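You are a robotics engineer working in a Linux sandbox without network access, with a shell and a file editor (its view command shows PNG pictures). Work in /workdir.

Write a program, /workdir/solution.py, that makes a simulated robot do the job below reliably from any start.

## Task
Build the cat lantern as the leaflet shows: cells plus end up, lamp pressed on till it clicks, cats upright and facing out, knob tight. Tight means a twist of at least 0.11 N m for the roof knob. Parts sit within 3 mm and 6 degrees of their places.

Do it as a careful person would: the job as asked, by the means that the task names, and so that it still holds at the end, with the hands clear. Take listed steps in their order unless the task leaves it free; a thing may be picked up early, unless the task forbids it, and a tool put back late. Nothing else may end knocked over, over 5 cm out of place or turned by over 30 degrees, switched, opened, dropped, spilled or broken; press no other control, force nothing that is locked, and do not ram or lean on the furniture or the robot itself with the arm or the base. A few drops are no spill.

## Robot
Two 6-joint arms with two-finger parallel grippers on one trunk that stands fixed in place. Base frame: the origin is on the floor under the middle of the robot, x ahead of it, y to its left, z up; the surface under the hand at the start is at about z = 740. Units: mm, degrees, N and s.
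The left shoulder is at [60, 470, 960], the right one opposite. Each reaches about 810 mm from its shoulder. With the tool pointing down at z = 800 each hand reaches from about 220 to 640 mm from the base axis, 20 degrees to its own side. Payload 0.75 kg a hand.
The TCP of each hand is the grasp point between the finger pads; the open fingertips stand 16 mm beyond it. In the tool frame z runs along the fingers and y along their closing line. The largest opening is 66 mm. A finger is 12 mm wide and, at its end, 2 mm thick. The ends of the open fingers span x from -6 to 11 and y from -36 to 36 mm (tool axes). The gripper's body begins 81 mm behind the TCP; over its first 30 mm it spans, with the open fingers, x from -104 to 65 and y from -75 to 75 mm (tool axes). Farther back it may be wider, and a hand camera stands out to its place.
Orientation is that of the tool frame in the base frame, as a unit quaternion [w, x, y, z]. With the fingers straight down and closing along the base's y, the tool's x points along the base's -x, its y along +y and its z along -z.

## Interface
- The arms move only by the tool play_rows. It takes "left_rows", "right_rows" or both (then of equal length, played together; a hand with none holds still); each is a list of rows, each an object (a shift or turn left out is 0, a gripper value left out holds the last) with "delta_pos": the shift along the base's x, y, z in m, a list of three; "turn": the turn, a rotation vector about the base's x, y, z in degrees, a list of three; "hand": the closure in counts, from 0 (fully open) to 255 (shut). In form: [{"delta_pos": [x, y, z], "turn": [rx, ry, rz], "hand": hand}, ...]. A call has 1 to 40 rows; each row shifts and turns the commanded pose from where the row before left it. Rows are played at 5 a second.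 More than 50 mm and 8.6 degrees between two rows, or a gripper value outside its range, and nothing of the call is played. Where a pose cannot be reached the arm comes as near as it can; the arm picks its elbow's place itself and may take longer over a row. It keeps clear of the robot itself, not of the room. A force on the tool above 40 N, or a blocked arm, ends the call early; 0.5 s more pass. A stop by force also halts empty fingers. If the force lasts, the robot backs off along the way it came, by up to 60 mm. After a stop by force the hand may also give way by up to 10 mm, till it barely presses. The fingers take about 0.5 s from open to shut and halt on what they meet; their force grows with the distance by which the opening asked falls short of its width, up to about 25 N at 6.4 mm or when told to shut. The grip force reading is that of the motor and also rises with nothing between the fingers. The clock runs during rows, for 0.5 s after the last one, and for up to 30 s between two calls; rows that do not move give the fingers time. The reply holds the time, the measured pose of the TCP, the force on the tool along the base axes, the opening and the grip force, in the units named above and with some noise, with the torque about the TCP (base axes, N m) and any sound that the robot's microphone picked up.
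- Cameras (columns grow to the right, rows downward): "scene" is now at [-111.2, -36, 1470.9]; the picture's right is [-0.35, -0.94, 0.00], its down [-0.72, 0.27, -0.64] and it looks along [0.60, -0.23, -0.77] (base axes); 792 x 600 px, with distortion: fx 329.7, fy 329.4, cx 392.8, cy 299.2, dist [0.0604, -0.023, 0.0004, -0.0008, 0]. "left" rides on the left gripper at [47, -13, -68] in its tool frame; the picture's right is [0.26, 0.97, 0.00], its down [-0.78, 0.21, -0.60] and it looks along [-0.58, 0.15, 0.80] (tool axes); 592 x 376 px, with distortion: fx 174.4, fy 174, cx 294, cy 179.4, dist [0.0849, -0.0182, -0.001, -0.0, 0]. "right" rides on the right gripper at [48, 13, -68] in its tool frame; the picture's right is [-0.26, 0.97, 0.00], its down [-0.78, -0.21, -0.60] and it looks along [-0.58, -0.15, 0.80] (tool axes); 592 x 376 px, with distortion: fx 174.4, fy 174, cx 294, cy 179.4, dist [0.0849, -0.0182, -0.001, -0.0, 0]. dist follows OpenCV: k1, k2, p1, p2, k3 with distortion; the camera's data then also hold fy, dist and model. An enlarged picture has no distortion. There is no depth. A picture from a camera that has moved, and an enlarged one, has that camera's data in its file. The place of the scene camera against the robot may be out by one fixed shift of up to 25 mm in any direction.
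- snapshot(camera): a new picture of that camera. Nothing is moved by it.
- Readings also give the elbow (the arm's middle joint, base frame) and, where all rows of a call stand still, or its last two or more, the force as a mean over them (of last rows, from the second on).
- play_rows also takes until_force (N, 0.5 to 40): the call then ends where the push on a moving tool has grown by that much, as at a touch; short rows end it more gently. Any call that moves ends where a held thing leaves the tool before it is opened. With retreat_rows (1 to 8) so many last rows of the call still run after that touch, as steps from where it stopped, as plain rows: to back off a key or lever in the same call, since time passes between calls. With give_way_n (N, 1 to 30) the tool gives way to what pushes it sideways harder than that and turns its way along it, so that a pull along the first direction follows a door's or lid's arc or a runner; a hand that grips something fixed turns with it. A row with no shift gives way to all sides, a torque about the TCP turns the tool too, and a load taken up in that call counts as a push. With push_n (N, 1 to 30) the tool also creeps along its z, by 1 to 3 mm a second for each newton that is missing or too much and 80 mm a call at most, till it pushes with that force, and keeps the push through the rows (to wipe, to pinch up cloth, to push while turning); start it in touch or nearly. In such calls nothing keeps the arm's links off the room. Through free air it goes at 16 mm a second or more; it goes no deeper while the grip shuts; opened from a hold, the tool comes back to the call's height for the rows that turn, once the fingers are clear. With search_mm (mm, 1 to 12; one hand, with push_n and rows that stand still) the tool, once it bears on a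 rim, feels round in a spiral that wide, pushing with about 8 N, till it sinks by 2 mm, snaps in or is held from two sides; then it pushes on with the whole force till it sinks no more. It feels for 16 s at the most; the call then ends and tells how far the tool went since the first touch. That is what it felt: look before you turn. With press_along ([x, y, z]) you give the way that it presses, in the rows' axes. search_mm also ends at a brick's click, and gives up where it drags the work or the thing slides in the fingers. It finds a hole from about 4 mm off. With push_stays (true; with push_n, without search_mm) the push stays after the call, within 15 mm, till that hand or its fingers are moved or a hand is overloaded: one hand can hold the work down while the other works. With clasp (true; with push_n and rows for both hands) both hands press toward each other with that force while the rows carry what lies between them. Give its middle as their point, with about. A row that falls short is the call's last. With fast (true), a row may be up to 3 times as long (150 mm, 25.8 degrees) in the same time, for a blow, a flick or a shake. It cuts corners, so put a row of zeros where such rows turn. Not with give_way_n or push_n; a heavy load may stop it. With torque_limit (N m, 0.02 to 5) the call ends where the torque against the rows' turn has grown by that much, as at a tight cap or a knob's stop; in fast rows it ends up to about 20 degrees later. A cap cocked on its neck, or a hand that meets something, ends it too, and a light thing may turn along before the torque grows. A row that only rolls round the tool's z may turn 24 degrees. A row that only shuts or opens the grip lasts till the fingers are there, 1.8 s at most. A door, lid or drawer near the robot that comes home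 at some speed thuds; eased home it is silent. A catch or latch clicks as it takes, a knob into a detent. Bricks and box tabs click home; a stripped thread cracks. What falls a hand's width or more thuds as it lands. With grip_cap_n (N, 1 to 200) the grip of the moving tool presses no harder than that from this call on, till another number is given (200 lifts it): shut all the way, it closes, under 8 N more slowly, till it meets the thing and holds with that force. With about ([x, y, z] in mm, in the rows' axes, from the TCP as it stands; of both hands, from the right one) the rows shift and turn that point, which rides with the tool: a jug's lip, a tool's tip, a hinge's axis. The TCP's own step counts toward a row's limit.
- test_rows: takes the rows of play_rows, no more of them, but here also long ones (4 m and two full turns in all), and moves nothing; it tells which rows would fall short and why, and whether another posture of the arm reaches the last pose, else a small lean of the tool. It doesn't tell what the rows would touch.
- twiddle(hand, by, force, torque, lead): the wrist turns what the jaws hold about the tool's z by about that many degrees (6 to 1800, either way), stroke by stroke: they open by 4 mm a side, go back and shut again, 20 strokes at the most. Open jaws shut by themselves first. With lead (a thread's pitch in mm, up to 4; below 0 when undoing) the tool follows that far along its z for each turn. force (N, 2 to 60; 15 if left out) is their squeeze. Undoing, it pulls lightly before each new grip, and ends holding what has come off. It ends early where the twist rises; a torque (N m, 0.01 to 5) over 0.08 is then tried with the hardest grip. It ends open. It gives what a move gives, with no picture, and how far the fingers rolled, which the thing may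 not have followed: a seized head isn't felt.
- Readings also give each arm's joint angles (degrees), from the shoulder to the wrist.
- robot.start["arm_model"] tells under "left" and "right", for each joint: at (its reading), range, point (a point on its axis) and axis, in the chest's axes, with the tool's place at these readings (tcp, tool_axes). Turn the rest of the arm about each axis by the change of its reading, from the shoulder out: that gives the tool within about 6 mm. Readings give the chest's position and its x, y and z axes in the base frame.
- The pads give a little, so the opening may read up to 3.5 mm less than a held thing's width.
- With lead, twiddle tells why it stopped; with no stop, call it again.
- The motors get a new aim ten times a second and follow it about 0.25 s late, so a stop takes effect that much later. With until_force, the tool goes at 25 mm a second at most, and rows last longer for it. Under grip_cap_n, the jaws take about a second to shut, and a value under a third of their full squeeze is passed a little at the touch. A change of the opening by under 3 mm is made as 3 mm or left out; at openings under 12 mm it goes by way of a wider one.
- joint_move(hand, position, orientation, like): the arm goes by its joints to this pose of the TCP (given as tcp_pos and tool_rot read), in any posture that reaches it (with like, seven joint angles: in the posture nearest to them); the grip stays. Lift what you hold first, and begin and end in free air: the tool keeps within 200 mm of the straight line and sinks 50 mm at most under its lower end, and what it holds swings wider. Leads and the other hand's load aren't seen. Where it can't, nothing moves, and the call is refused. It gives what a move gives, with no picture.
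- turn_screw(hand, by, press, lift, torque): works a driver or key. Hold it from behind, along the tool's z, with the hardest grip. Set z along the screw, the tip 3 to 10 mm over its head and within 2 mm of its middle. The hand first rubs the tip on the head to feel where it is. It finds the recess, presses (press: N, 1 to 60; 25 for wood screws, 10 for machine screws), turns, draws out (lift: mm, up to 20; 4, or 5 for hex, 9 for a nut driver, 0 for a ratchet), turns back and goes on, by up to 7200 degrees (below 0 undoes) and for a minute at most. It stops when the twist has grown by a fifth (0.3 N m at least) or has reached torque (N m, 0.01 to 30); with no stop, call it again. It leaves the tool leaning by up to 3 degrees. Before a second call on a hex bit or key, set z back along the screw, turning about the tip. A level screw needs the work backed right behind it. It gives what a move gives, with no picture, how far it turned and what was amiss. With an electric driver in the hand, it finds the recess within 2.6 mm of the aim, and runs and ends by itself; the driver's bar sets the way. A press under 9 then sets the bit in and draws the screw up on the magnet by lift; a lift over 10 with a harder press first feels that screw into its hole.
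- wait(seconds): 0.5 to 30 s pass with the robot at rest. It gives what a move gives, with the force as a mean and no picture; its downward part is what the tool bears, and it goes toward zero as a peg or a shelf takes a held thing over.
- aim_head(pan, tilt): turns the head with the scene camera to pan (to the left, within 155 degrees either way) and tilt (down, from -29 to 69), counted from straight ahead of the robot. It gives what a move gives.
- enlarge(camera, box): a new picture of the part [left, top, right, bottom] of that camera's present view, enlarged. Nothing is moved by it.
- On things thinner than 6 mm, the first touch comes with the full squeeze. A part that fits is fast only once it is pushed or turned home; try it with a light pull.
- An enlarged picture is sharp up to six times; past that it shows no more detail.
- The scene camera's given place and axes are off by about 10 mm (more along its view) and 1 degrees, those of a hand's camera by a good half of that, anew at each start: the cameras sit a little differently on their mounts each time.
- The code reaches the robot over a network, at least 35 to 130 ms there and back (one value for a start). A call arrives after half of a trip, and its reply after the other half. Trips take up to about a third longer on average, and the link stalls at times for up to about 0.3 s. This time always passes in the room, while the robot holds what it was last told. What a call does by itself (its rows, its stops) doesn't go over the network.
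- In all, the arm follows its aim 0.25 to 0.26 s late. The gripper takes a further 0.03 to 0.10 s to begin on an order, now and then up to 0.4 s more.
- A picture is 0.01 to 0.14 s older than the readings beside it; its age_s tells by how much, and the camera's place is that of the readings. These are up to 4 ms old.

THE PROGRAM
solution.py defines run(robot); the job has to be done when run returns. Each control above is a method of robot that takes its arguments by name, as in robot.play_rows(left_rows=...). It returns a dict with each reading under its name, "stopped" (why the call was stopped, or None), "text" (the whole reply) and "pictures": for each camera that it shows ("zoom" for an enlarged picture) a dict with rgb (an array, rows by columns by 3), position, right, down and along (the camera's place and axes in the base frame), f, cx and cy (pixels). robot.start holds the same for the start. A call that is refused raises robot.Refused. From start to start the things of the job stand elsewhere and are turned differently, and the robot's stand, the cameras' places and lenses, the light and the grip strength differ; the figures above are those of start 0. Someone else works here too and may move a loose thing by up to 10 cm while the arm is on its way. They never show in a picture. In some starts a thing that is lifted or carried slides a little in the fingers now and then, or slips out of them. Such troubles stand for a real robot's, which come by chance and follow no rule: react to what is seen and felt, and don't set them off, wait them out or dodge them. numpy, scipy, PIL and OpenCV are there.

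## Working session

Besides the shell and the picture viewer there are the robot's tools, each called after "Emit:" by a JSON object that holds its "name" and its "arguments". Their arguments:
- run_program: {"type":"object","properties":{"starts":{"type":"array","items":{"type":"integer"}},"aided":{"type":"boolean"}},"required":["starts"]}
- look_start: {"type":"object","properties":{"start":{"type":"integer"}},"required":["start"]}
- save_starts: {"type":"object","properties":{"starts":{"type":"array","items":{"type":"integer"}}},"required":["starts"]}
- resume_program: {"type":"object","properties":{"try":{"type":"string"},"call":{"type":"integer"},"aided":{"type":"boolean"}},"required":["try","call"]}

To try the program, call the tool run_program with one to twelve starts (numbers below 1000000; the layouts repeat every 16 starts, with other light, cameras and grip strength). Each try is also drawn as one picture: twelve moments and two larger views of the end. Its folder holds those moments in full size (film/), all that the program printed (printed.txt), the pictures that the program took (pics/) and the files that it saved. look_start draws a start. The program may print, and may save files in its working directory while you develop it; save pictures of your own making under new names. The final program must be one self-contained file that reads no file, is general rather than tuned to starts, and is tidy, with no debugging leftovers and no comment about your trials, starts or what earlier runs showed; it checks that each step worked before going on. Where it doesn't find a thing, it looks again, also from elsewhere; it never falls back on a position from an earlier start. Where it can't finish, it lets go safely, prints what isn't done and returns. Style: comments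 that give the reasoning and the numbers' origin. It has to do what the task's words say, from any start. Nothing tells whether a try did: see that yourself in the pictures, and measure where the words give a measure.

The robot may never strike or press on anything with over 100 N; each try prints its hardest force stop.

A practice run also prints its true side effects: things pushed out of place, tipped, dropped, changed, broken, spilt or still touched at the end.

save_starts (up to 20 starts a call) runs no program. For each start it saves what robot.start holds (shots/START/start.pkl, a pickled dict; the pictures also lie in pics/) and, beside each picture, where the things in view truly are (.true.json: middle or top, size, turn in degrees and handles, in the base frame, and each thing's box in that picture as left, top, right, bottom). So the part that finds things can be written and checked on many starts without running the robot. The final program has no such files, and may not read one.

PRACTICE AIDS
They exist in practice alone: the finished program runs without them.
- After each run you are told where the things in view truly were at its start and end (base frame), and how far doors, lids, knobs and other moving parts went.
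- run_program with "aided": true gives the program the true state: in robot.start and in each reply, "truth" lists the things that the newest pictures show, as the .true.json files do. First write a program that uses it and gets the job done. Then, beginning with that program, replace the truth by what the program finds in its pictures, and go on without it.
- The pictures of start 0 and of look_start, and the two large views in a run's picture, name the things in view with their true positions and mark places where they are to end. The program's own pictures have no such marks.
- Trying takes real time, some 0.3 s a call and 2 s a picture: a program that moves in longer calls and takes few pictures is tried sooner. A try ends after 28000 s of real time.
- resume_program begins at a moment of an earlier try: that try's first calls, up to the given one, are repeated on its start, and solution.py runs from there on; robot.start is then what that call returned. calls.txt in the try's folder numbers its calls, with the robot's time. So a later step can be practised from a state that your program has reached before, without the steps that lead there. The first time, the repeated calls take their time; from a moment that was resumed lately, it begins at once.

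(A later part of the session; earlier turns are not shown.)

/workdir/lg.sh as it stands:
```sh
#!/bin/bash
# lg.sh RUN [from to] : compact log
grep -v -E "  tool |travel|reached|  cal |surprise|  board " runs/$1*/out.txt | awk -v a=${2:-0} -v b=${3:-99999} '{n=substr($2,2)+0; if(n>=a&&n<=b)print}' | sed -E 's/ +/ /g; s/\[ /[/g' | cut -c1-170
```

```bash
cd /workdir && for s in 49 50 53 54 57 59 60 61 62 63; do echo "== $s"; grep -E "TROUBLE|BLOCKED|reply|board |NARROW|surprise" runs/019_start$s/out.txt | sed -E 's/ +/ /g' | cut -c1-150 | awk '{k=$3; if(k=="surprise"){if($5>40)print} else print}' | head -40; done
```

```text
== 49
 217.6 #104 board 0.77 [-0.48 -0.42 -0. 0. 0. -0. ]
 292.3 #156 board 0.78 [-0.46 -0.4 -0. 0. 0. 0. ]
 362.1 #208 board 0.78 [-0.51 -0.41 -0. 0. 0. -0.01]
 391.3 #238 BLOCKED lamp
 391.3 #239 board 0.77 [-0.4 -0.25 -0. 0. 0. 0. ]
 409.7 #257 board 0.78 [-0.42 -0.22 -0. 0. 0. 0. ]
 430.5 #273 reply play_rows stopped in row 6 (right hand): the force on the tool passed its limit at 40 N (the readings are from after the stop); the 
 433.0 #275 board 0.79 [-0.32 -0.08 -0. -0. 0. 0.01]
 538.5 #364 board 0.77 [-0.22 -0.15 -0. -0. 0. 0.02]
 612.6 #435 board 0.79 [-0.31 -0.13 -0. -0. 0. 0.02]
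 648.9 #469 board 0.77 [-0.41 -0.25 -0. 0. 0. 0. ]
 683.6 #503 board 0.80 [-0.35 -0.16 -0. -0. 0. 0.01]
 720.8 #536 board 0.79 [-0.29 -0. -0. 0. -0. 0.02]
 825.2 #612 board 0.81 [-0.28 -0.22 -0. 0. -0. 0.02]
 895.7 #672 board 0.79 [-0.29 -0.18 -0. 0. 0. 0.03]
1092.5 #826 board 0.80 [-0.43 -0.16 -0. 0. 0. 0.06]
1162.0 #884 board 0.79 [-0.39 -0.21 -0. 0. 0. 0.02]
1196.0 #916 board 0.81 [-0.39 -0.22 -0. 0. 0. 0.01]
1228.7 #948 board 0.82 [-0.45 -0.23 -0. 0. 0. 0.01]
1266.0 #984 board 0.82 [-0.45 -0.25 -0. 0. 0. 0.03]
1536.1 #1114 reply play_rows stopped in row 16 (right hand): the torque grew by the amount asked; the commanded pose is now the measured one []
1568.4 #1143 reply play_rows stopped in row 3 (right hand): the torque grew by the amount asked; the commanded pose is now the measured one []
1581.4 #1158 board 0.82 [-0.52 -0.21 -0. -0. -0. 0.02]
== 50
 292.6 #157 board 0.77 [-0.37 -0.58 0. 0. 0. 0. ]
 399.5 #249 board 0.79 [-0.23 -0.31 0. 0. 0. 0.01]
 422.1 #265 board 0.78 [-0.18 -0.23 0. -0. -0. 0.01]
 668.4 #474 board 0.80 [-0.25 -0.18 -0. 0. 0. 0.01]
 708.2 #507 board 0.78 [-0.23 -0.1 -0. -0. 0. 0.03]
 754.8 #540 board 0.75 [-0.21 -0.18 -0. 0. 0. 0.02]
 819.4 #591 board 0.80 [-0.21 -0.22 -0. 0. 0. 0.03]
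 894.7 #650 board 0.80 [-0.13 -0.27 -0. -0. 0. -0.02]
 937.7 #683 BLOCKED panel
 945.0 #694 BLOCKED panel
1045.0 #783 board 0.82 [-0.14 -0.18 -0. -0. 0. -0.04]
1129.0 #849 board 0.83 [-0.19 -0.17 -0. -0. -0. -0.04]
1772.3 #1270 surprise right 51.43 [ 0.45 -2.28 0.07 1.37 0.01] [0 1 1 1 1 1]
1795.4 #1289 surprise right 106.80 [ 0.18 0.43 1.57 -0.01 -1.1 -0.22] [1 1 1 1 1 1]
1862.7 #1348 surprise right 56.41 [ 0. -0.37 -0.84 -0.03 0.53 -0.02] [1 1 1 1 1 1]
1865.4 #1352 surprise right 69.37 [-0.05 0.46 1.32 -0.99 -0.05] [1 1 1 0 1 1]
1987.5 #1448 reply play_rows stopped in row 3 (right hand): the torque grew by the amount asked; the commanded pose is now the measured one []
1994.8 #1456 board 0.82 [-0.14 -0.23 -0. 0. -0. -0.03]
== 53
 263.5 #150 board 0.79 [-0.49 -0.39 0. 0. -0. -0.03]
 297.6 #183 board 0.78 [-0.49 -0.39 0. 0. -0. -0.03]
 324.3 #202 board 0.79 [-0.42 -0.3 -0. 0. -0. -0.03]
 358.8 #235 board 0.77 [-0.28 -0.2 -0. 0. -0. -0.02]
 398.8 #267 board 0.77 [-0.25 -0.18 -0. 0. -0. -0.01]
 437.6 #301 board 0.77 [-0.29 -0.27 -0. 0. -0. -0.01]
 471.3 #333 board 0.79 [-0.26 -0.29 -0. 0. -0. 0. ]
 504.9 #365 board 0.78 [-0.36 -0.29 -0. 0. -0. -0.02]
 543.6 #404 board 0.78 [-0.32 -0.23 -0. 0. -0. -0.02]
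 579.8 #437 board 0.79 [-0.42 -0.26 -0. 0. -0. -0.02]
 631.3 #473 board 0.75 [-0.38 -0.27 -0. 0. 0. 0. ]
 681.9 #514 board 0.81 [-0.36 -0.23 -0. 0. 0. 0.01]
 735.5 #552 board 0.81 [-0.48 -0.26 -0. 0. -0. -0.02]
 782.1 #589 board 0.84 [-0.38 -0.21 -0. 0. -0. 0.02]
 839.8 #631 board 0.84 [-0.36 -0.27 -0. -0. -0. 0.02]
 918.4 #687 board 0.82 [-0.39 -0.22 -0. 0. -0. -0.02]
 954.5 #719 board 0.83 [-0.38 -0.24 -0. 0. -0. -0.02]
 991.7 #752 board 0.83 [-0.4 -0.22 -0. 0. -0. -0.03]
1040.8 #788 board 0.83 [-0.39 -0.24 -0. 0. -0. -0.02]
1306.9 #910 reply play_rows stopped in row 17 (right hand): the torque grew by the amount asked; the commanded pose is now the measured one []
1320.1 #924 board 0.83 [-0.41 -0.23 -0. 0. -0. -0.03]
== 54
 216.5 #105 board 0.78 [-0.49 -0.22 -0. 0. 0. 0.01]
 297.1 #161 board 0.78 [-0.63 -0.28 -0. 0. 0. -0.02]
 368.3 #205 BLOCKED cell
 368.3 #206 board 0.79 [-0.61 -0.29 -0. 0. 0. -0.01]
 380.5 #215 BLOCKED cell
 380.5 #216 board 0.80 [-0.61 -0.31 -0. 0. 0. -0.01]
 398.5 #233 board 0.78 [-0.59 -0.19 -0. 0. 0. -0.01]
 436.5 #268 board 0.80 [-0.57 -0.4 -0. 0. 0. -0. ]
 494.7 #321 board 0.76 [ 0.26 0.2 -0. -0. 0. 0.02]
 566.8 #389 board 0.73 [ 0.3 0.25 -0. -0. 0. 0.02]
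 619.1 #426 board 0.77 [ 0.28 0.21 -0. 0. 0. 0.03]
 694.1 #494 board 0.77 [ 0.2 0.25 -0. -0. 0. 0.02]
 732.4 #527 board 0.76 [ 0.31 0.46 -0. 0. -0. 0.02]
 838.0 #600 board 0.81 [ 0.3 0.35 -0. 0. 0. 0.02]
 912.1 #656 board 0.80 [ 0.28 0.2 -0. 0. 0. 0.03]
1066.8 #767 board 0.81 [ 0.42 0.14 -0. 0. 0. -0.03]
1115.3 #805 board 0.81 [ 0.06 0.22 -0. 0. 0. 0.05]
1188.6 #863 board 0.82 [ 0.03 0.23 -0. 0. 0. 0.03]
1223.3 #894 board 0.83 [ 0.03 0.22 -0. 0. 0. 0.03]
1301.1 #960 board 0.82 [ 0.03 0.23 -0. 0. 0. 0.03]
1570.4 #1079 reply play_rows stopped in row 20 (right hand): the torque grew by the amount asked; the commanded pose is now the measured one []
1605.4 #1108 reply play_rows stopped in row 4 (right hand): the torque grew by the amount asked; the commanded pose is now the measured one []
1617.2 #1121 board 0.81 [-0. 0.28 -0. 0. 0. 0.02]
== 57
 97.1 #44 surprise left 55.67 [-0.03 -0.7 -0.36 0.12 0.47 -0.18] [1 1 1 1 1 1]
 176.1 #83 board 0.77 [-0.4 -0.02 -0. -0. -0. 0. ]
 220.1 #118 board 0.81 [-0.48 -0.29 -0. 0. -0. -0. ]
 294.4 #171 board 0.80 [-0.48 -0.49 -0. 0. -0. -0. ]
 368.3 #223 board 0.79 [-0.5 -0.53 -0. 0. -0. 0.01]
 424.3 #273 board 0.79 [ 0.26 0.25 0. 0. -0. 0.03]
 466.1 #307 board 0.79 [ 0.3 0.29 -0. 0. -0. 0.04]
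 536.0 #372 board 0.77 [ 0.19 0.29 -0. 0. -0. 0.02]
 574.1 #407 board 0.82 [ 0.17 0.25 -0. 0. -0. 0.02]
 610.2 #441 board 0.80 [ 0.28 0.28 -0. 0. -0. 0.03]
 703.0 #515 board 0.76 [ 0.16 0.39 -0. -0. -0. 0.02]
 752.2 #554 board 0.82 [ 0.22 0.27 -0. 0. 0. 0.03]
 853.1 #634 board 0.82 [ 0.18 0.23 -0. 0. -0. 0.02]
 924.3 #692 board 0.81 [ 0.1 0.19 -0. 0. -0. -0.05]
 969.5 #730 board 0.84 [ 0.31 0.21 -0. 0. -0. -0.01]
1003.5 #762 board 0.84 [ 0.32 0.18 -0. 0. -0. -0.01]
1035.2 #793 board 0.83 [ 0.2 0.19 -0. 0. -0. -0.04]
1074.5 #826 board 0.83 [ 0.21 0.2 -0. 0. -0. -0.04]
1332.2 #940 reply play_rows stopped in row 13 (right hand): the torque grew by the amount asked; the commanded pose is now the measured one []
1342.4 #951 board 0.83 [ 0.19 0.16 -0. 0. -0. -0.04]
== 59
 224.4 #106 board 0.79 [-0.42 -0.38 -0. 0. 0. -0.01]
 301.4 #166 board 0.79 [-0.46 -0.47 -0. 0. 0. -0.02]
 317.6 #178 TROUBLE the cell is not where it was
 324.2 #180 board 0.80 [-0.4 -0.43 -0. 0. 0. 0.01]
 487.1 #255 board 0.77 [-0.39 -0.38 -0. 0. 0. -0.02]
 519.9 #286 board 0.77 [-0.33 -0.37 -0. 0. 0. -0. ]
 541.6 #302 board 0.79 [-0.37 -0.36 -0. 0. 0. -0.01]
 576.4 #338 board 0.79 [-0.25 -0.23 -0. 0. 0. -0. ]
 650.1 #403 board 0.79 [-0.37 -0.31 -0. 0. 0. -0.02]
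 813.9 #544 board 0.79 [-0.25 -0.19 -0. -0. 0. 0. ]
 861.3 #579 BLOCKED panel
 878.3 #594 BLOCKED panel
 878.3 #595 board 0.76 [-0.27 -0.14 -0. -0. 0. 0.01]
 886.3 #606 BLOCKED panel
 895.9 #618 TROUBLE the panel does not go into its seat
 922.4 #641 BLOCKED panel
 922.4 #642 board 0.74 [-0.3 -0.09 -0. -0. 0. 0.01]
 935.1 #651 BLOCKED panel
 935.1 #652 board 0.75 [-0.31 -0.14 -0. -0. 0. 0. ]
 948.0 #661 BLOCKED panel
 948.0 #662 board 0.76 [-0.34 -0.17 -0. -0. 0. 0. ]
 955.9 #673 TROUBLE the panel does not go into its seat
1050.0 #738 board 0.76 [-0.29 -0.26 -0. 0. 0. 0. ]
1132.0 #800 board 0.80 [-0.43 -0.23 -0. 0. 0. 0.04]
1260.3 #893 board 0.78 [-0.45 -0.26 -0. 0. 0. 0.04]
1308.6 #932 board 0.81 [-0.5 -0.15 -0. 0. 0. 0.05]
1379.9 #989 board 0.78 [-0.02 -0.3 -0. 0. 0. -0.05]
1458.1 #1049 board 0.79 [ 0. -0.25 -0. 0. 0. -0.06]
1496.4 #1085 board 0.81 [-0.02 -0.29 -0. 0. 0. -0.07]
1533.7 #1120 board 0.82 [-0.02 -0.29 -0. 0. 0. -0.06]
1576.8 #1154 board 0.82 [-0.01 -0.24 -0. 0. 0. -0.06]
1832.0 #1279 reply play_rows stopped in row 16 (right hand): the torque grew by the amount asked; the commanded pose is now the measured one []
1863.1 #1306 reply play_rows stopped in row 3 (right hand): the torque grew by the amount asked; the commanded pose is now the measured one []
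1872.9 #1316 board 0.81 [ 0.02 -0.19 -0. -0. 0. -0.06]
== 60
 170.0 #74 BLOCKED cell
 170.0 #75 board 0.79 [-0.46 -0.06 -0. -0. -0. 0.02]
 188.6 #97 board 0.81 [-0.38 -0.15 -0. -0. -0. 0.02]
 221.7 #125 BLOCKED cell
 221.7 #126 board 0.78 [-0.41 -0.42 0. 0. -0. 0.02]
 229.3 #137 BLOCKED cell
 229.3 #138 board 0.77 [-0.41 -0.44 0. 0. -0. 0.02]
 236.7 #149 BLOCKED cell
 236.7 #150 board 0.78 [-0.42 -0.44 0. 0. -0. 0.02]
 248.2 #163 BLOCKED cell
 248.2 #164 board 0.78 [-0.36 -0.35 0. 0. -0. 0.02]
 257.5 #176 BLOCKED cell
 257.5 #177 board 0.79 [-0.41 -0.44 0. 0. -0. 0.02]
 267.1 #189 BLOCKED cell
 267.1 #190 board 0.78 [-0.4 -0.35 0. 0. -0. 0.02]
 283.8 #207 board 0.79 [-0.5 0.09 -0. -0. -0. 0.01]
 326.1 #241 board 0.77 [-0.58 -0.6 0. 0. 0. -0.02]
 352.2 #269 BLOCKED lamp
 363.2 #279 BLOCKED lamp
 371.6 #292 BLOCKED lamp
 412.4 #326 board 0.78 [ 0.16 0.36 0. -0. -0. 0.02]
 452.2 #363 board 0.76 [ 0.26 0.32 0. -0. -0. 0.04]
 495.1 #397 board 0.76 [ 0.16 0.44 -0. -0. -0. 0.05]
 530.6 #430 board 0.75 [ 0.16 0.42 -0. -0. -0. 0.05]
 576.9 #469 board 0.76 [ 0.19 0.34 0. -0. 0. 0.02]
 615.3 #502 board 0.75 [ 0.21 0.4 -0. -0. -0. 0.05]
 652.8 #540 board 0.74 [ 0.11 0.48 -0. -0. -0. 0.04]
 687.5 #574 board 0.76 [ 0.12 0.45 -0. -0. -0. 0.04]
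 716.9 #591 surprise left 66.56 [ 0.98 -0.41 0.26 0.72 -0.19] [0 1 1 1 1 1]
 736.0 #611 board 0.78 [ 0.02 0.4 0. -0. -0. 0.13]
 768.9 #633 travel right 2 [ 34.56 28.13 115.1 117.63 67.81 -8.6 ] NARROW
1019.6 #825 board 0.79 [-0.3 -0.04 -0. 0. 0. -0.03]
1069.7 #866 board 0.80 [-0.33 -0.07 0. 0. -0. 0.02]
1110.2 #899 board 0.81 [-0.33 -0.06 0. 0. -0. -0.01]
1145.8 #931 board 0.81 [-0.34 -0.04 -0. -0. -0. -0.01]
1185.8 #965 board 0.80 [-0.32 -0.06 0. -0. -0. -0. ]
1581.6 #1200 surprise right 44.37 [ 0.08 0.05 1.25 0.01 -0.75 -0.3 ] [1 1 1 1 1 1]
1821.5 #1378 reply play_rows stopped in row 5 (right hand): the torque grew by the amount asked; the commanded pose is now the measured one []
1857.9 #1415 reply play_rows stopped in row 3 (right hand): the torque grew by the amount asked; the commanded pose is now the measured one []
1870.3 #1428 board 0.82 [-0.35 -0.04 -0. -0. -0. -0.01]
== 61
 224.0 #109 board 0.78 [-0.29 -0.34 -0. 0. 0. -0. ]
 342.1 #192 board 0.77 [-0.34 -0.4 -0. 0. 0. -0. ]
 375.2 #224 board 0.78 [-0.3 -0.31 -0. 0. 0. 0.01]
 398.5 #241 board 0.77 [-0.24 -0.2 -0. 0. 0. 0.01]
 545.1 #373 board 0.76 [-0.15 -0.29 -0. 0. 0. 0.02]
 581.4 #406 board 0.80 [-0.3 -0.37 -0. 0. 0. -0.02]
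 622.7 #439 board 0.73 [-0.17 -0.25 -0. 0. 0. 0.02]
 657.4 #471 board 0.72 [-0.16 -0.24 -0. 0. 0. 0.02]
 843.7 #600 board 0.78 [-0.09 -0.28 -0. 0. 0. 0.03]
 892.8 #638 board 0.78 [-0.12 -0.29 -0. 0. 0. 0.02]
 942.0 #672 board 0.80 [-0.19 -0.25 -0. 0. -0. 0.03]
1017.3 #731 board 0.81 [-0.34 -0.26 -0. 0. -0. -0.03]
1131.3 #820 board 0.82 [-0.16 -0.26 -0. 0. -0. 0. ]
1167.8 #852 board 0.82 [-0.18 -0.27 -0. 0. -0. -0.01]
1210.8 #885 board 0.79 [-0.22 -0.27 -0. 0. -0. -0.01]
1462.7 #1005 reply play_rows stopped in row 16 (right hand): the torque grew by the amount asked; the commanded pose is now the measured one []
1477.9 #1021 board 0.81 [-0.2 -0.24 -0. 0. -0. -0.01]
== 62
 236.4 #120 board 0.80 [-0.46 -0.3 -0. 0. 0. -0.01]
 312.7 #176 board 0.79 [-0.45 -0.42 -0. 0. 0. -0.01]
 349.4 #210 board 0.78 [-0.46 -0.47 -0. 0. 0. -0.01]
 370.5 #226 board 0.79 [-0.39 -0.4 -0. 0. 0. 0. ]
 405.3 #258 board 0.79 [-0.18 -0.18 -0. 0. -0. 0.03]
 445.4 #291 board 0.79 [-0.21 -0.17 -0. 0. -0. 0.03]
 480.6 #324 board 0.76 [-0.22 -0.19 -0. -0. -0. 0.03]
 522.5 #360 board 0.79 [-0.21 -0.24 -0. 0. -0. 0.03]
 562.3 #395 board 0.79 [-0.5 -0.2 -0. 0. 0. -0.02]
 612.0 #431 board 0.83 [-0.29 -0.26 -0. 0. 0. 0.02]
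 651.2 #467 board 0.80 [-0.25 -0.23 -0. 0. 0. 0.03]
 940.7 #674 board 0.83 [-0.28 -0.23 -0. 0. -0. -0. ]
1016.7 #729 board 0.83 [-0.28 -0.31 -0. 0. 0. -0.03]
1096.2 #788 board 0.83 [-0.27 -0.27 -0. 0. -0. -0.01]
1132.5 #819 board 0.84 [-0.24 -0.25 -0. 0. -0. -0. ]
1168.1 #851 board 0.83 [-0.25 -0.25 -0. 0. -0. -0. ]
1188.2 #869 TROUBLE the fingers did not get hold of the knob
1192.0 #877 TROUBLE the knob is not where it was
1197.3 #879 board 0.84 [-0.21 -0.25 -0. 0. -0. 0. ]
1257.8 #921 board 0.83 [-0.41 -0.22 -0. 0. 0. -0.01]
1519.2 #1031 reply play_rows stopped in row 16 (right hand): the torque grew by the amount asked; the commanded pose is now the measured one []
1535.8 #1048 board 0.83 [-0.39 -0.18 -0. -0. 0. -0.01]
== 63
 178.7 #81 board 0.78 [-0.4 -0.12 -0. 0. 0. 0.01]
 222.1 #114 board 0.76 [-0.54 0.07 -0. -0. 0. 0.01]
 266.4 #147 board 0.76 [-0.61 -0.53 -0. 0. 0. -0.02]
 360.4 #229 board 0.75 [ 0.23 0.29 0. -0. 0. 0.02]
 406.2 #262 board 0.75 [ 0.24 0.27 -0. -0. 0. 0.04]
 442.5 #295 board 0.74 [ 0.19 0.34 -0. -0. 0. 0.03]
 530.5 #367 board 0.73 [ 0.12 0.41 -0. -0. 0. 0.03]
 568.9 #401 board 0.80 [ 0.1 0.56 -0. -0. 0. 0.03]
 608.0 #440 board 0.77 [ 0.15 0.3 -0. 0. 0. 0.03]
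 659.5 #478 board 0.77 [ 0.11 0.23 -0. 0. 0. 0.04]
 688.9 #496 travel right 2 [ 51.48 10.93 102.69 20.83 26.23 116.65] NARROW
 778.0 #553 board 0.80 [ 0.21 0.22 -0. 0. 0. 0.02]
 825.4 #587 board 0.75 [ 0.15 0.32 -0. -0. 0. 0.03]
 869.5 #624 board 0.81 [ 0.16 0.39 -0. 0. 0. 0.02]
 946.5 #682 board 0.78 [ 0.11 0.31 -0. 0. 0. -0.02]
 997.5 #721 board 0.76 [ 0.23 0.34 -0. -0. 0. 0.01]
1039.3 #754 board 0.82 [ 0.18 0.35 -0. -0. 0. -0.01]
1076.7 #786 board 0.81 [ 0.15 0.38 -0. -0. 0. -0.02]
1118.9 #821 board 0.80 [ 0.15 0.35 -0. -0. 0. -0.02]
1591.5 #1096 surprise right 55.47 [-0.01 0.7 0.11 -0.12 -0.3 -0.04] [1 1 1 1 1 1]
1624.5 #1122 reply play_rows stopped in row 6 (right hand): the torque grew by the amount asked; the commanded pose is now the measured one []
1806.9 #1256 reply play_rows stopped in row 4 (right hand): the torque grew by the amount asked; the commanded pose is now the measured one []
1815.9 #1265 board 0.83 [ 0.2 0.31 -0. 0. 0. -0.01]
```

```bash
cd /workdir && ./lg.sh 019_start59 166 215; echo; ./lg.sh 019_start59 555 740
```

```text
 301.4 #169 measure cell [(0.72, 61), (0.89, 206)] [-0.3 -0.33 1.79 0.62 0.13 -0.05]
 301.4 #169 SEATED cell [-0.3 -0.33 1.79 0.62 0.13 -0.05]
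 301.4 #169 mem 273
 301.4 #169 CHOSE cell [-161.14 178.45 -6.83] left tilt 90.00 [0. 0. 25.]
 317.6 #175 measure cell [(0.0, 71), (0.1, 260)] [-0.23 2.61 -1.73 -0.67 0.37 0.02]
 317.6 #178 measure cell [(0.02, 66), (0.02, 220)] [0.4 5.01 -3.17 7.28 -1.27 -0.07]
 317.6 #178 TROUBLE the cell is not where it was
 385.4 #207 found cell 0.43 [134.29 320.09 25.27] 0.10
 385.4 #207 CHOSE cell [134.29 320.09 25.27] left tilt 7.00 [0. 0. 41.]
 421.0 #212 measure cell [(0.59, 41), (0.88, 232)] [-0.65 -0.32 1.95 -0.06 -1.01 -1.33]
 426.5 #215 gripped cell 12.90 [0.64 0. 0.21 0.29 -0.21 0.01] [20.3 -11.3 -0.4]

 833.7 #556 gripped panel 1.90 [0.83 0.29 -0.66 -0.06 0.1 0.05] [-4.8 -4. 0.4]
 835.7 #557 bring right 5.08 8 inf inf
 843.6 #561 measure panel [(0.92, 261)] [-0.17 -0.97 -0.55 -1.76 0.44 -0.86]
 846.4 #562 down 84.10 0 [-0.88 -0.57 -0.01] [-1.7 -4.5 -3.1]
 846.4 #566 measure panel [(0.95, 250), (0.95, 214)] [-0.28 -1.97 2.16 -4.13 0.45 0.01]
 846.4 #566 line [1.41 -3.42 -0. -4.21 0.11 -0.18] 86.41
 849.3 #567 down 84.10 0 [0.57 -0.19 1.65] [-2.6 -3.5 -0.6]
 849.3 #571 measure panel [(0.23, 13), (0.92, 255), (0.97, 211)] [0.03 -0.06 -0.09 -0.39 0.02 -0.09]
 849.3 #571 line [-0.26 0.43 0. -0.32 0.16 0.27] 85.53
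 853.7 #572 down 69.50 0 [1.5 0.77 8.88] [-3.8 -7.4 1.9]
 856.1 #573 down 68.50 2 [2.51 -0.33 9.63] [3.3 9.1 3.2]
 858.7 #574 down 67.50 3 [2.9 0.55 10.69] [6. 13.5 4.8]
 861.3 #575 down 66.50 4 [-1.38 0.73 2.09] [1.6 5.8 -0.3]
 861.3 #579 measure panel [(0.57, 14), (0.89, 219), (0.93, 183)] [-0.05 -2.8 -0.48 -1.73 -0.12 -0.1 ]
 861.3 #579 line [0.04 -5.1 0. -1.87 -0.01 -0.24] 68.34
 861.3 #579 BLOCKED panel
 865.1 #581 down 84.10 0 [0.58 0.38 2.39] [4.1 8.8 -1.6]
 865.1 #585 measure panel [(0.4, 25), (0.91, 246), (0.97, 206)] [0.08 4.08 0.59 3.14 0.01 0.08]
 865.1 #585 line [-0.29 5.66 -0. 3.13 0.21 0.15] 86.84
 867.8 #586 down 84.10 0 [0.48 -0.84 1.05] [0.2 -4.4 -1.7]
 867.8 #590 measure panel [(0.0, 6), (0.91, 258), (0.94, 209)] [-0.19 -2.76 0.78 -2.81 0.18 -0. ]
 867.8 #590 line [0.63 -1.8 -0. -2.77 0.16 0.15] 86.26
 872.3 #591 down 69.50 0 [-1.3 -1.68 3.14] [-3.6 -6.6 -0.3]
 874.1 #592 down 68.50 2 [0.47 1.22 4.49] [2.3 5.6 2. ]
 876.1 #593 down 67.50 3 [0.41 0.28 5.36] [-0.6 -0.9 0.4]
 878.3 #594 down 66.50 4 [0.89 0.58 6.37] [2.5 5.4 2.1]
 878.3 #594 BLOCKED panel
 880.5 #596 down 84.10 0 [-0.67 0.55 0.93] [3.8 9.3 -2.7]
 880.5 #600 measure panel [(0.42, 24), (0.92, 252), (0.96, 209)] [0.1 1.55 -0.26 1.8 -0.1 -0.02]
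 880.5 #600 line [-0.11 0.17 -0. 1.72 -0.02 0.13] 84.69
 884.9 #601 down 69.50 0 [-0.42 -0.13 0.28] [-1.5 -4.2 -1.3]
 886.3 #602 down 68.50 2 [-1.09 -0.43 -1.23] [-2.4 -4.9 -1.9]
 886.3 #606 measure panel [(0.57, 14), (0.91, 219), (0.98, 184)] [-0.23 -4.36 0.59 -3.5 0.12 -0.05]
 886.3 #606 line [0.01 -6.2 0. -3.54 -0.2 -0.44] 68.11
 886.3 #606 BLOCKED panel
 890.0 #608 down 84.10 0 [-0.85 0.02 0.1 ] [3.2 7.2 -2.9]
 890.0 #612 measure panel [(0.43, 30), (0.9, 256), (0.98, 209)] [-0.02 0.64 0.78 0.31 0.05 -0.05]
 890.0 #612 line [1.5 2. 0. 0.25 0.05 0.51] 84.60
 892.6 #613 down 84.10 0 [-0.28 -0.54 1.04] [0.6 -0.3 -0.4]
 892.6 #617 measure panel [(0.47, 30), (0.92, 246), (0.98, 209)] [0.31 5.55 -1.82 4.43 -0.21 0.18]
 892.6 #617 line [0.35 4.99 -0. 4.37 -0.2 0.06] 83.60
 895.9 #618 down 93.10 0 [-0.04 -0.67 0.14] [1.4 2.4 -0.9]
 895.9 #618 TROUBLE the panel does not go into its seat
 895.9 #618 bring right 10.46 16 inf 14.26
 901.6 #622 measure panel [(0.33, 3), (0.93, 254)] [0.02 0.12 0.09 0.55 -0.08 0.05]
 904.4 #623 down 84.10 0 [-0.59 -0.6 -1.01] [4.1 7.7 -1.8]
 904.4 #627 measure panel [(0.0, 1), (0.93, 257), (0.96, 213)] [-0.24 -3. 0.82 -3.74 0.31 -0.06]
 904.4 #627 line [1.09 -2.58 -0. -3.76 0.06 0.48] 83.84
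 907.4 #628 down 84.10 0 [-0.07 -0.59 1.22] [-2.8 -7.1 -2.4]
 907.4 #632 measure panel [(0.5, 26), (0.93, 251), (0.97, 209)] [0.17 2.54 -0.31 3.42 -0.24 -0. ]
 907.4 #632 line [0.52 2.45 -0. 3.49 -0.17 -0.07] 85.05
 910.1 #633 down 84.10 0 [1.76 -0.1 1.85] [-2.2 -3.8 -2.2]
 910.1 #637 measure panel [(0.0, 2), (0.93, 257), (0.98, 210)] [-0.07 -1.16 0.33 -1.34 0.09 -0.02]
 910.1 #637 line [-0.53 0.39 -0. -1.42 0.3 0.15] 86.38
 914.5 #638 down 69.50 0 [3.75 0.68 9.58] [-2.4 -2.6 3.5]
 917.1 #639 down 68.50 2 [1.72 0.31 9.7 ] [0.2 0.4 2.8]
 919.8 #640 down 67.50 3 [1.9 1.18 10.57] [2.5 4.5 4. ]
 922.4 #641 down 66.50 4 [1.56 0.88 9.71] [0.2 -0.7 3.9]
 922.4 #641 BLOCKED panel
 924.4 #643 down 84.10 0 [-1.93 -0.98 -0.46] [-2.2 -3.2 -2.1]
 924.4 #647 measure panel [(0.25, 16), (0.91, 247), (0.97, 199)] [-0.29 -0. 2.45 0.32 0.26 -0.05]
 924.4 #647 line [1.22 -1.37 0. 0.26 0.17 0.23] 85.92
 928.9 #648 down 69.50 0 [-1.25 -1.32 4.1 ] [-0.8 -3.4 1.6]
 930.7 #649 down 68.50 2 [-0.9 -0.29 5.19] [5.6 13.3 2.2]
 932.9 #650 down 67.50 3 [-0.23 0.86 6.19] [3.3 6.5 2. ]
 935.1 #651 down 66.50 4 [0.01 0.4 7.02] [-2.1 -3.8 1.7]
 935.1 #651 BLOCKED panel
 937.3 #653 down 84.10 0 [-0.51 -1.02 0.97] [0.5 0.2 -2.8]
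 937.3 #657 measure panel [(0.12, 16), (0.89, 254), (0.98, 198)] [0.02 -0.05 0.19 0.08 -0.01 -0.05]
 937.3 #657 line [1.37 -0.09 0. 0.1 0.07 0.15] 85.36
 941.8 #658 down 69.50 0 [-0.57 -1.38 4.59] [-2.1 -2.9 -0.2]
 943.6 #659 down 68.50 2 [0.75 0.43 5.67] [5.5 12.5 1.6]
 945.8 #660 down 67.50 3 [0.8 1.68 6.74] [4.7 9.6 3.2]
 948.0 #661 down 66.50 4 [1.18 1.09 7.49] [-3.1 -5.6 2.1]
 948.0 #661 BLOCKED panel
 950.1 #663 down 84.10 0 [0.15 -0.36 -0.45] [0.5 1.1 -1.5]
 950.1 #667 measure panel [(0.08, 13), (0.92, 244), (0.97, 200)] [0.25 4.29 -1.5 3.75 -0.17 0.08]
 950.1 #667 line [0.92 4.55 0. 3.81 -0.07 0.19] 82.27
 952.8 #668 down 84.10 0 [-0.3 -0.62 -1.5 ] [7.9 14.6 -1.5]
 952.8 #672 measure panel [(0.93, 256), (0.98, 202)] [-0.39 -5.92 2.34 -5.82 0.3 0.02]
 952.8 #672 line [0.28 -5.51 -0. -5.93 0.16 0.24] 84.67
 955.9 #673 down 93.40 0 [0.5 -1.12 0.74] [-1.9 -4.7 -2.1]
 955.9 #673 TROUBLE the panel does not go into its seat
 955.9 #673 bring right 24.32 16 inf 14.21
 964.3 #677 measure panel [(0.94, 157), (0.9, 241)] [0.48 11.34 -2.89 12.24 -1.07 1.11]
 972.2 #682 measure panel [(0.96, 156), (0.86, 249)] [0.17 -1.83 0.17 -0.23 -0.09 0.07]
 974.5 #686 measure panel [(0.95, 155), (0.91, 244)] [0.15 -0.56 0.1 -0.13 0.05 -0.01]
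 983.3 #691 gripped panel 1.90 [1.09 -0.11 0.01 0.12 0.13 0.03] [-0.7 0.1 0.2]
 987.1 #696 measure panel [(0.93, 136), (0.88, 248)] [0.31 -0.28 0.02 0.14 -0.4 0.02]
 992.5 #697 bring left inf 0 inf 7.64
 997.0 #701 measure panel [(0.93, 200), (0.58, 248)] [-0.06 1.16 0.25 0.33 0.08 0.25]
1003.4 #706 measure panel [(0.93, 200), (0.96, 233)] [-0.71 -0.13 -0.15 -0.06 0.03 -0.55]
1010.7 #710 gripped panel 1.90 [0.5 -0.61 -0.12 -0.18 0.23 -0. ] [-0.2 0.4 0.1]
1014.5 #715 measure panel [(0.93, 204), (0.9, 233)] [0.29 0.08 0.06 -0.01 0.03 -0.17]
1020.0 #716 bring right 1.01 0 inf inf
1026.3 #720 measure panel [(0.83, 107), (0.87, 228)] [-0.04 -0.01 0.12 0.05 0.06 -0.05]
1029.2 #721 down 84.10 0 [-0.2 -0.66 -0.37] [2.5 1.3 -0.7]
1029.2 #725 measure panel [(0.87, 107), (0.87, 225), (0.89, 222)] [0.07 -0.07 0.47 -0.07 -0.02 -0.01]
1029.2 #725 line [0.42 0.15 0. -0.11 0.01 -0.26] 84.38
1033.6 #726 down 69.50 0 [-0.51 -1.31 -2. ] [5.8 6.4 -0.2]
1033.6 #730 measure panel [(0.86, 91), (0.87, 222), (0.85, 226)] [-0.02 -0.05 -0.55 -0.03 -0.02 0.07]
1033.6 #730 line [0.35 0.24 0. 0.05 -0.42 -0.02] 67.04
1037.2 #731 down 51.75 0 [-0.61 -0.25 -2.02] [9.2 11.9 0.5]
1039.6 #732 down 34.50 0 [-1.04 -1.17 -0.85] [-4.3 -4.6 -3.6]
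1042.0 #733 down 17.25 0 [0.09 -0.33 -1.47] [10.5 10.8 -1.1]
1044.3 #734 down 0.00 0 [0.13 -0.28 1.69] [0.5 -0.1 0.1]
1046.0 #735 down -1 2 [0.54 0.37 1.61] [-1.8 -2.2 -1.1]
```

```bash
cd /workdir && grep -E "found|CHOSE cell" runs/019_start59/out.txt | head -12; echo; awk '{n=substr($2,2)+0; if(n>=852&&n<=925)print}' runs/019_start62/out.txt | sed -E 's/ +/ /g; s/\[ /[/g' | grep -v "  tool" | cut -c1-170; grep found runs/019_start62/out.txt
```

```text
 120.8 #54 found lamp 0.74 [-145.34  -21.79    7.79] 31.19
 120.8 #54 found diffuser 0.70 [-103.38   92.11    9.2 ] 0.47
 120.8 #54 found roof 0.69 [ -44.53 -335.8    28.55] 0.16
 120.8 #54 found knob 0.68 [-132.16  -96.86   13.49] 0.15
 120.8 #54 found cell 0.53 [-161.14  178.45   -6.83] 90.14
 120.8 #54 found cell 0.48 [133.23 261.04  25.31] 0.18
 120.8 #54 found cell 0.45 [-169.06  177.46    6.93] 87.91
 120.8 #54 CHOSE cell [133.23 261.04  25.31] left tilt 15.00 [ 0.  0. 41.]
 179.9 #75 CHOSE cell [-121.74  137.68   25.05] right tilt 0.00 [ 0.  0. 41.]
 224.4 #109 CHOSE cell [-169.06  177.46    6.93] left tilt 90.00 [ 0.  0. 10.]
 301.4 #169 CHOSE cell [-161.14  178.45   -6.83] left tilt 90.00 [ 0.  0. 25.]
 385.4 #207 found cell 0.43 [134.29 320.09  25.27] 0.10

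1168.1 #852 tool right 0.80 137 [-0.36 0.56 -0.15 -0.01 -0.07 -0.01]
1168.1 #854 measure roof [(0.89, 464), (0.9, 438)] [-0.38 -0.43 0.02 -0.22 -0.04 0.04]
1168.1 #854 SEATED roof [-0.36 0.26 0.02 -0.22 -0.04 -0.35]
1168.1 #854 mem 279
1168.1 #854 CHOSE knob [-8.52 -263.86 13.1 ] right tilt 7.00 [0. 0. 17.]
1171.5 #855 travel right 2 [3.24 23.01 107.2 0.69 44.57 5.04] 
1175.2 #857 tool right 0.94 140 [-0.34 0.7 0.3 -0.03 0.18 -0.09]
1175.2 #859 measure knob [(0.88, 88), (0.96, 166)] [-0.15 -0.01 0.25 -0.12 -0.03 -0.93]
1177.4 #861 tool right 0.92 142 [-0.26 0.13 0.04 -0. 0.05 -0.03]
1177.4 #863 measure knob [(0.81, 90), (0.96, 165)] [-0.2 0.21 0.17 0.07 0.18 -0.74]
1182.3 #865 reached [0. 0. 0.] [1.29 1.49 -0.03 -0. 0.05 -0.1 ] [-2.5 0. -2.2]
1183.7 #866 reached [-0.65 -0.74 0.02] [0.63 0.17 -0.64 0.06 0.1 -0.14] [0.3 0.5 -0.6]
1185.2 #867 gripped knob 0.00 [0.4 0.09 -0.82 0.06 0.05 -0.14] [-1.1 -0.4 -0.6]
1188.2 #869 TROUBLE the fingers did not get hold of the knob
1188.2 #869 CHOSE knob [-8.83 -263.63 13.51] right tilt 7.00 [0. 0. 17.]
1190.0 #870 travel right 1 [2.34 22.88 107.24 3.07 44.74 -10.74] 
1192.0 #872 tool right 0.56 185 [-0.51 -0.07 0.59 0.17 0.01 0. ]
1192.0 #874 measure knob [(0.02, 88), (0.12, 184)] [-0.8 0.16 -0.19 0.3 0.87 -0.65]
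1192.0 #875 tool right 0.58 186 [-0.2 -0.12 0.01 -0.04 0.03 -0.04]
1192.0 #877 measure knob [(0.11, 85), (0.17, 169)] [11.96 13.71 -0.7 -0.14 5.12 4.51]
1192.0 #877 TROUBLE the knob is not where it was
1192.0 #877 travel right 1 [-5.7 -29.96 116.7 1. 83.31 -5.73] 
1197.3 #879 board 0.84 [-0.21 -0.25 -0. 0. -0. 0. ]
1197.3 #885 travel right 1 [-9.77 40.39 58.25 16.56 85.34 50.17] 
1202.8 #887 tool right 1.00 138 [-0.04 -0.11 -0.03 0.05 0.03 0.05]
1202.8 #887 travel right 1 [-17.17 -2.85 124.67 18.03 64.55 37.85] 
1206.2 #889 tool right 1.00 145 [0.35 -0.32 0.12 0.38 0.29 0.1 ]
1206.2 #889 travel right 1 [-5.7 -29.96 116.7 1. 83.31 -5.73] 
1210.1 #890 found knob 0.60 [7.1 -187.01 13.2 ] 0.18
1210.1 #890 CHOSE knob [7.1 -187.01 13.2 ] right tilt 7.00 [0. 0. 17.]
1216.0 #891 travel right 1 [14.11 27.19 99.48 -3.06 49.23 32.85] 
1219.7 #893 tool right 0.82 182 [0.37 -0.15 -0.18 -0.04 -0.02 0.01]
1219.7 #895 measure knob [(0.87, 85), (0.98, 155)] [0.33 0.11 -0.35 0.56 -0.19 -3.61]
1224.7 #897 reached [0. 0. 0.] [1.18 0.53 0.53 -0.03 0.07 0.07] [4.8 1.7 -1.6]
1226.2 #898 reached [-0.59 -0.27 -0.26] [0.38 -0.74 0.21 0.04 0.21 -0.06] [3.6 0.6 -3. ]
1227.2 #899 gripped knob 25.40 [0.51 -0.38 0.11 -0.06 0.28 0.08] [-2. 0.2 0.5]
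1229.3 #900 bring right 0.07 0 3.72 inf
1229.3 #900 travel right 3 [33.19 30.57 67.16 0.97 77.26 3.75] 
1233.3 #902 tool right 0.72 157 [0.43 -0.26 -0.83 0.01 -0.07 0.12]
1233.3 #904 measure knob [(0.73, 64), (0.84, 183)] [0.02 -0.09 -0.14 -0.57 -0.17 -0.06]
1236.6 #905 down 14.30 0 [-0.2 1.13 -1.41] [1.4 1.8 -1.4]
1236.6 #906 tool right 0.72 142 [-0.02 0.24 -0.32 -0.01 -0.08 0.02]
1236.6 #909 measure knob [(0.67, 66), (0.85, 183), (0.87, 248)] [0.04 0.08 -0.03 0.17 -0.08 -0.7 ]
1236.6 #909 line [0.8 1.16 0. 0.08 0.05 -0.73] 13.01
1239.8 #910 down 9.50 0 [0.85 1.6 1.37] [7.7 5.5 2.5]
1241.4 #911 down 8.50 2 [-0.22 0.3 -0.38] [1.2 1.8 -2.1]
1241.4 #912 tool right 0.66 139 [-0.06 -0.23 0.37 -0.02 -0. 0.03]
1241.4 #915 measure knob [(0.67, 63), (0.86, 184), (0.86, 241)] [-0.08 0.07 -0.06 0.26 0.25 0.34]
1241.4 #915 line [-0.04 0.04 0. 0.26 0.17 -0.01] 7.88
1244.4 #916 down 7.50 0 [-0.14 -0.3 0.33] [1.9 1.9 -1.1]
1246.0 #917 down 6.50 2 [-0.31 -0.93 1.7 ] [-1.7 -0.7 -0.7]
1253.4 #918 STROKE right 152 [-0.78 0.05 148.77] -0.01 [-7.1 -5.1 -4.6] None
1257.8 #921 board 0.83 [-0.41 -0.22 -0. 0. 0. -0.01]
1257.8 #922 tool right 0.81 105 [-0.33 -0.16 -0.48 -0.05 0.03 -0.19]
1257.8 #924 measure knob [(0.83, 99), (0.97, 153)] [0.29 -0.06 -0.24 0.02 -0.13 -0.07]
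1257.8 #924 SEATED knob [-0.13 0.48 7.26 0.02 -0.13 -0.43]
1260.1 #925 travel right 1 [33.21 35. 55.52 1.45 91.2 -156.62] 
 118.6 #52 found lamp 0.76 [-134.45  182.03   10.87] 0.51
 118.6 #52 found knob 0.69 [  -8.52 -263.86   13.1 ] 0.16
 118.6 #52 found cell 0.65 [-128.19  241.05   25.6 ] 0.27
 118.6 #52 found roof 0.61 [-118.95 -313.08   29.86] 0.21
 118.6 #52 found cell 0.61 [-42.43 395.1   -7.02] 88.49
 118.6 #52 found diffuser 0.59 [-120.3   -83.64    9.2 ] 0.34
 118.6 #52 found cell 0.56 [-128.95  300.96   25.18] 0.21
1210.1 #890 found knob 0.60 [   7.1  -187.01   13.2 ] 0.18
```

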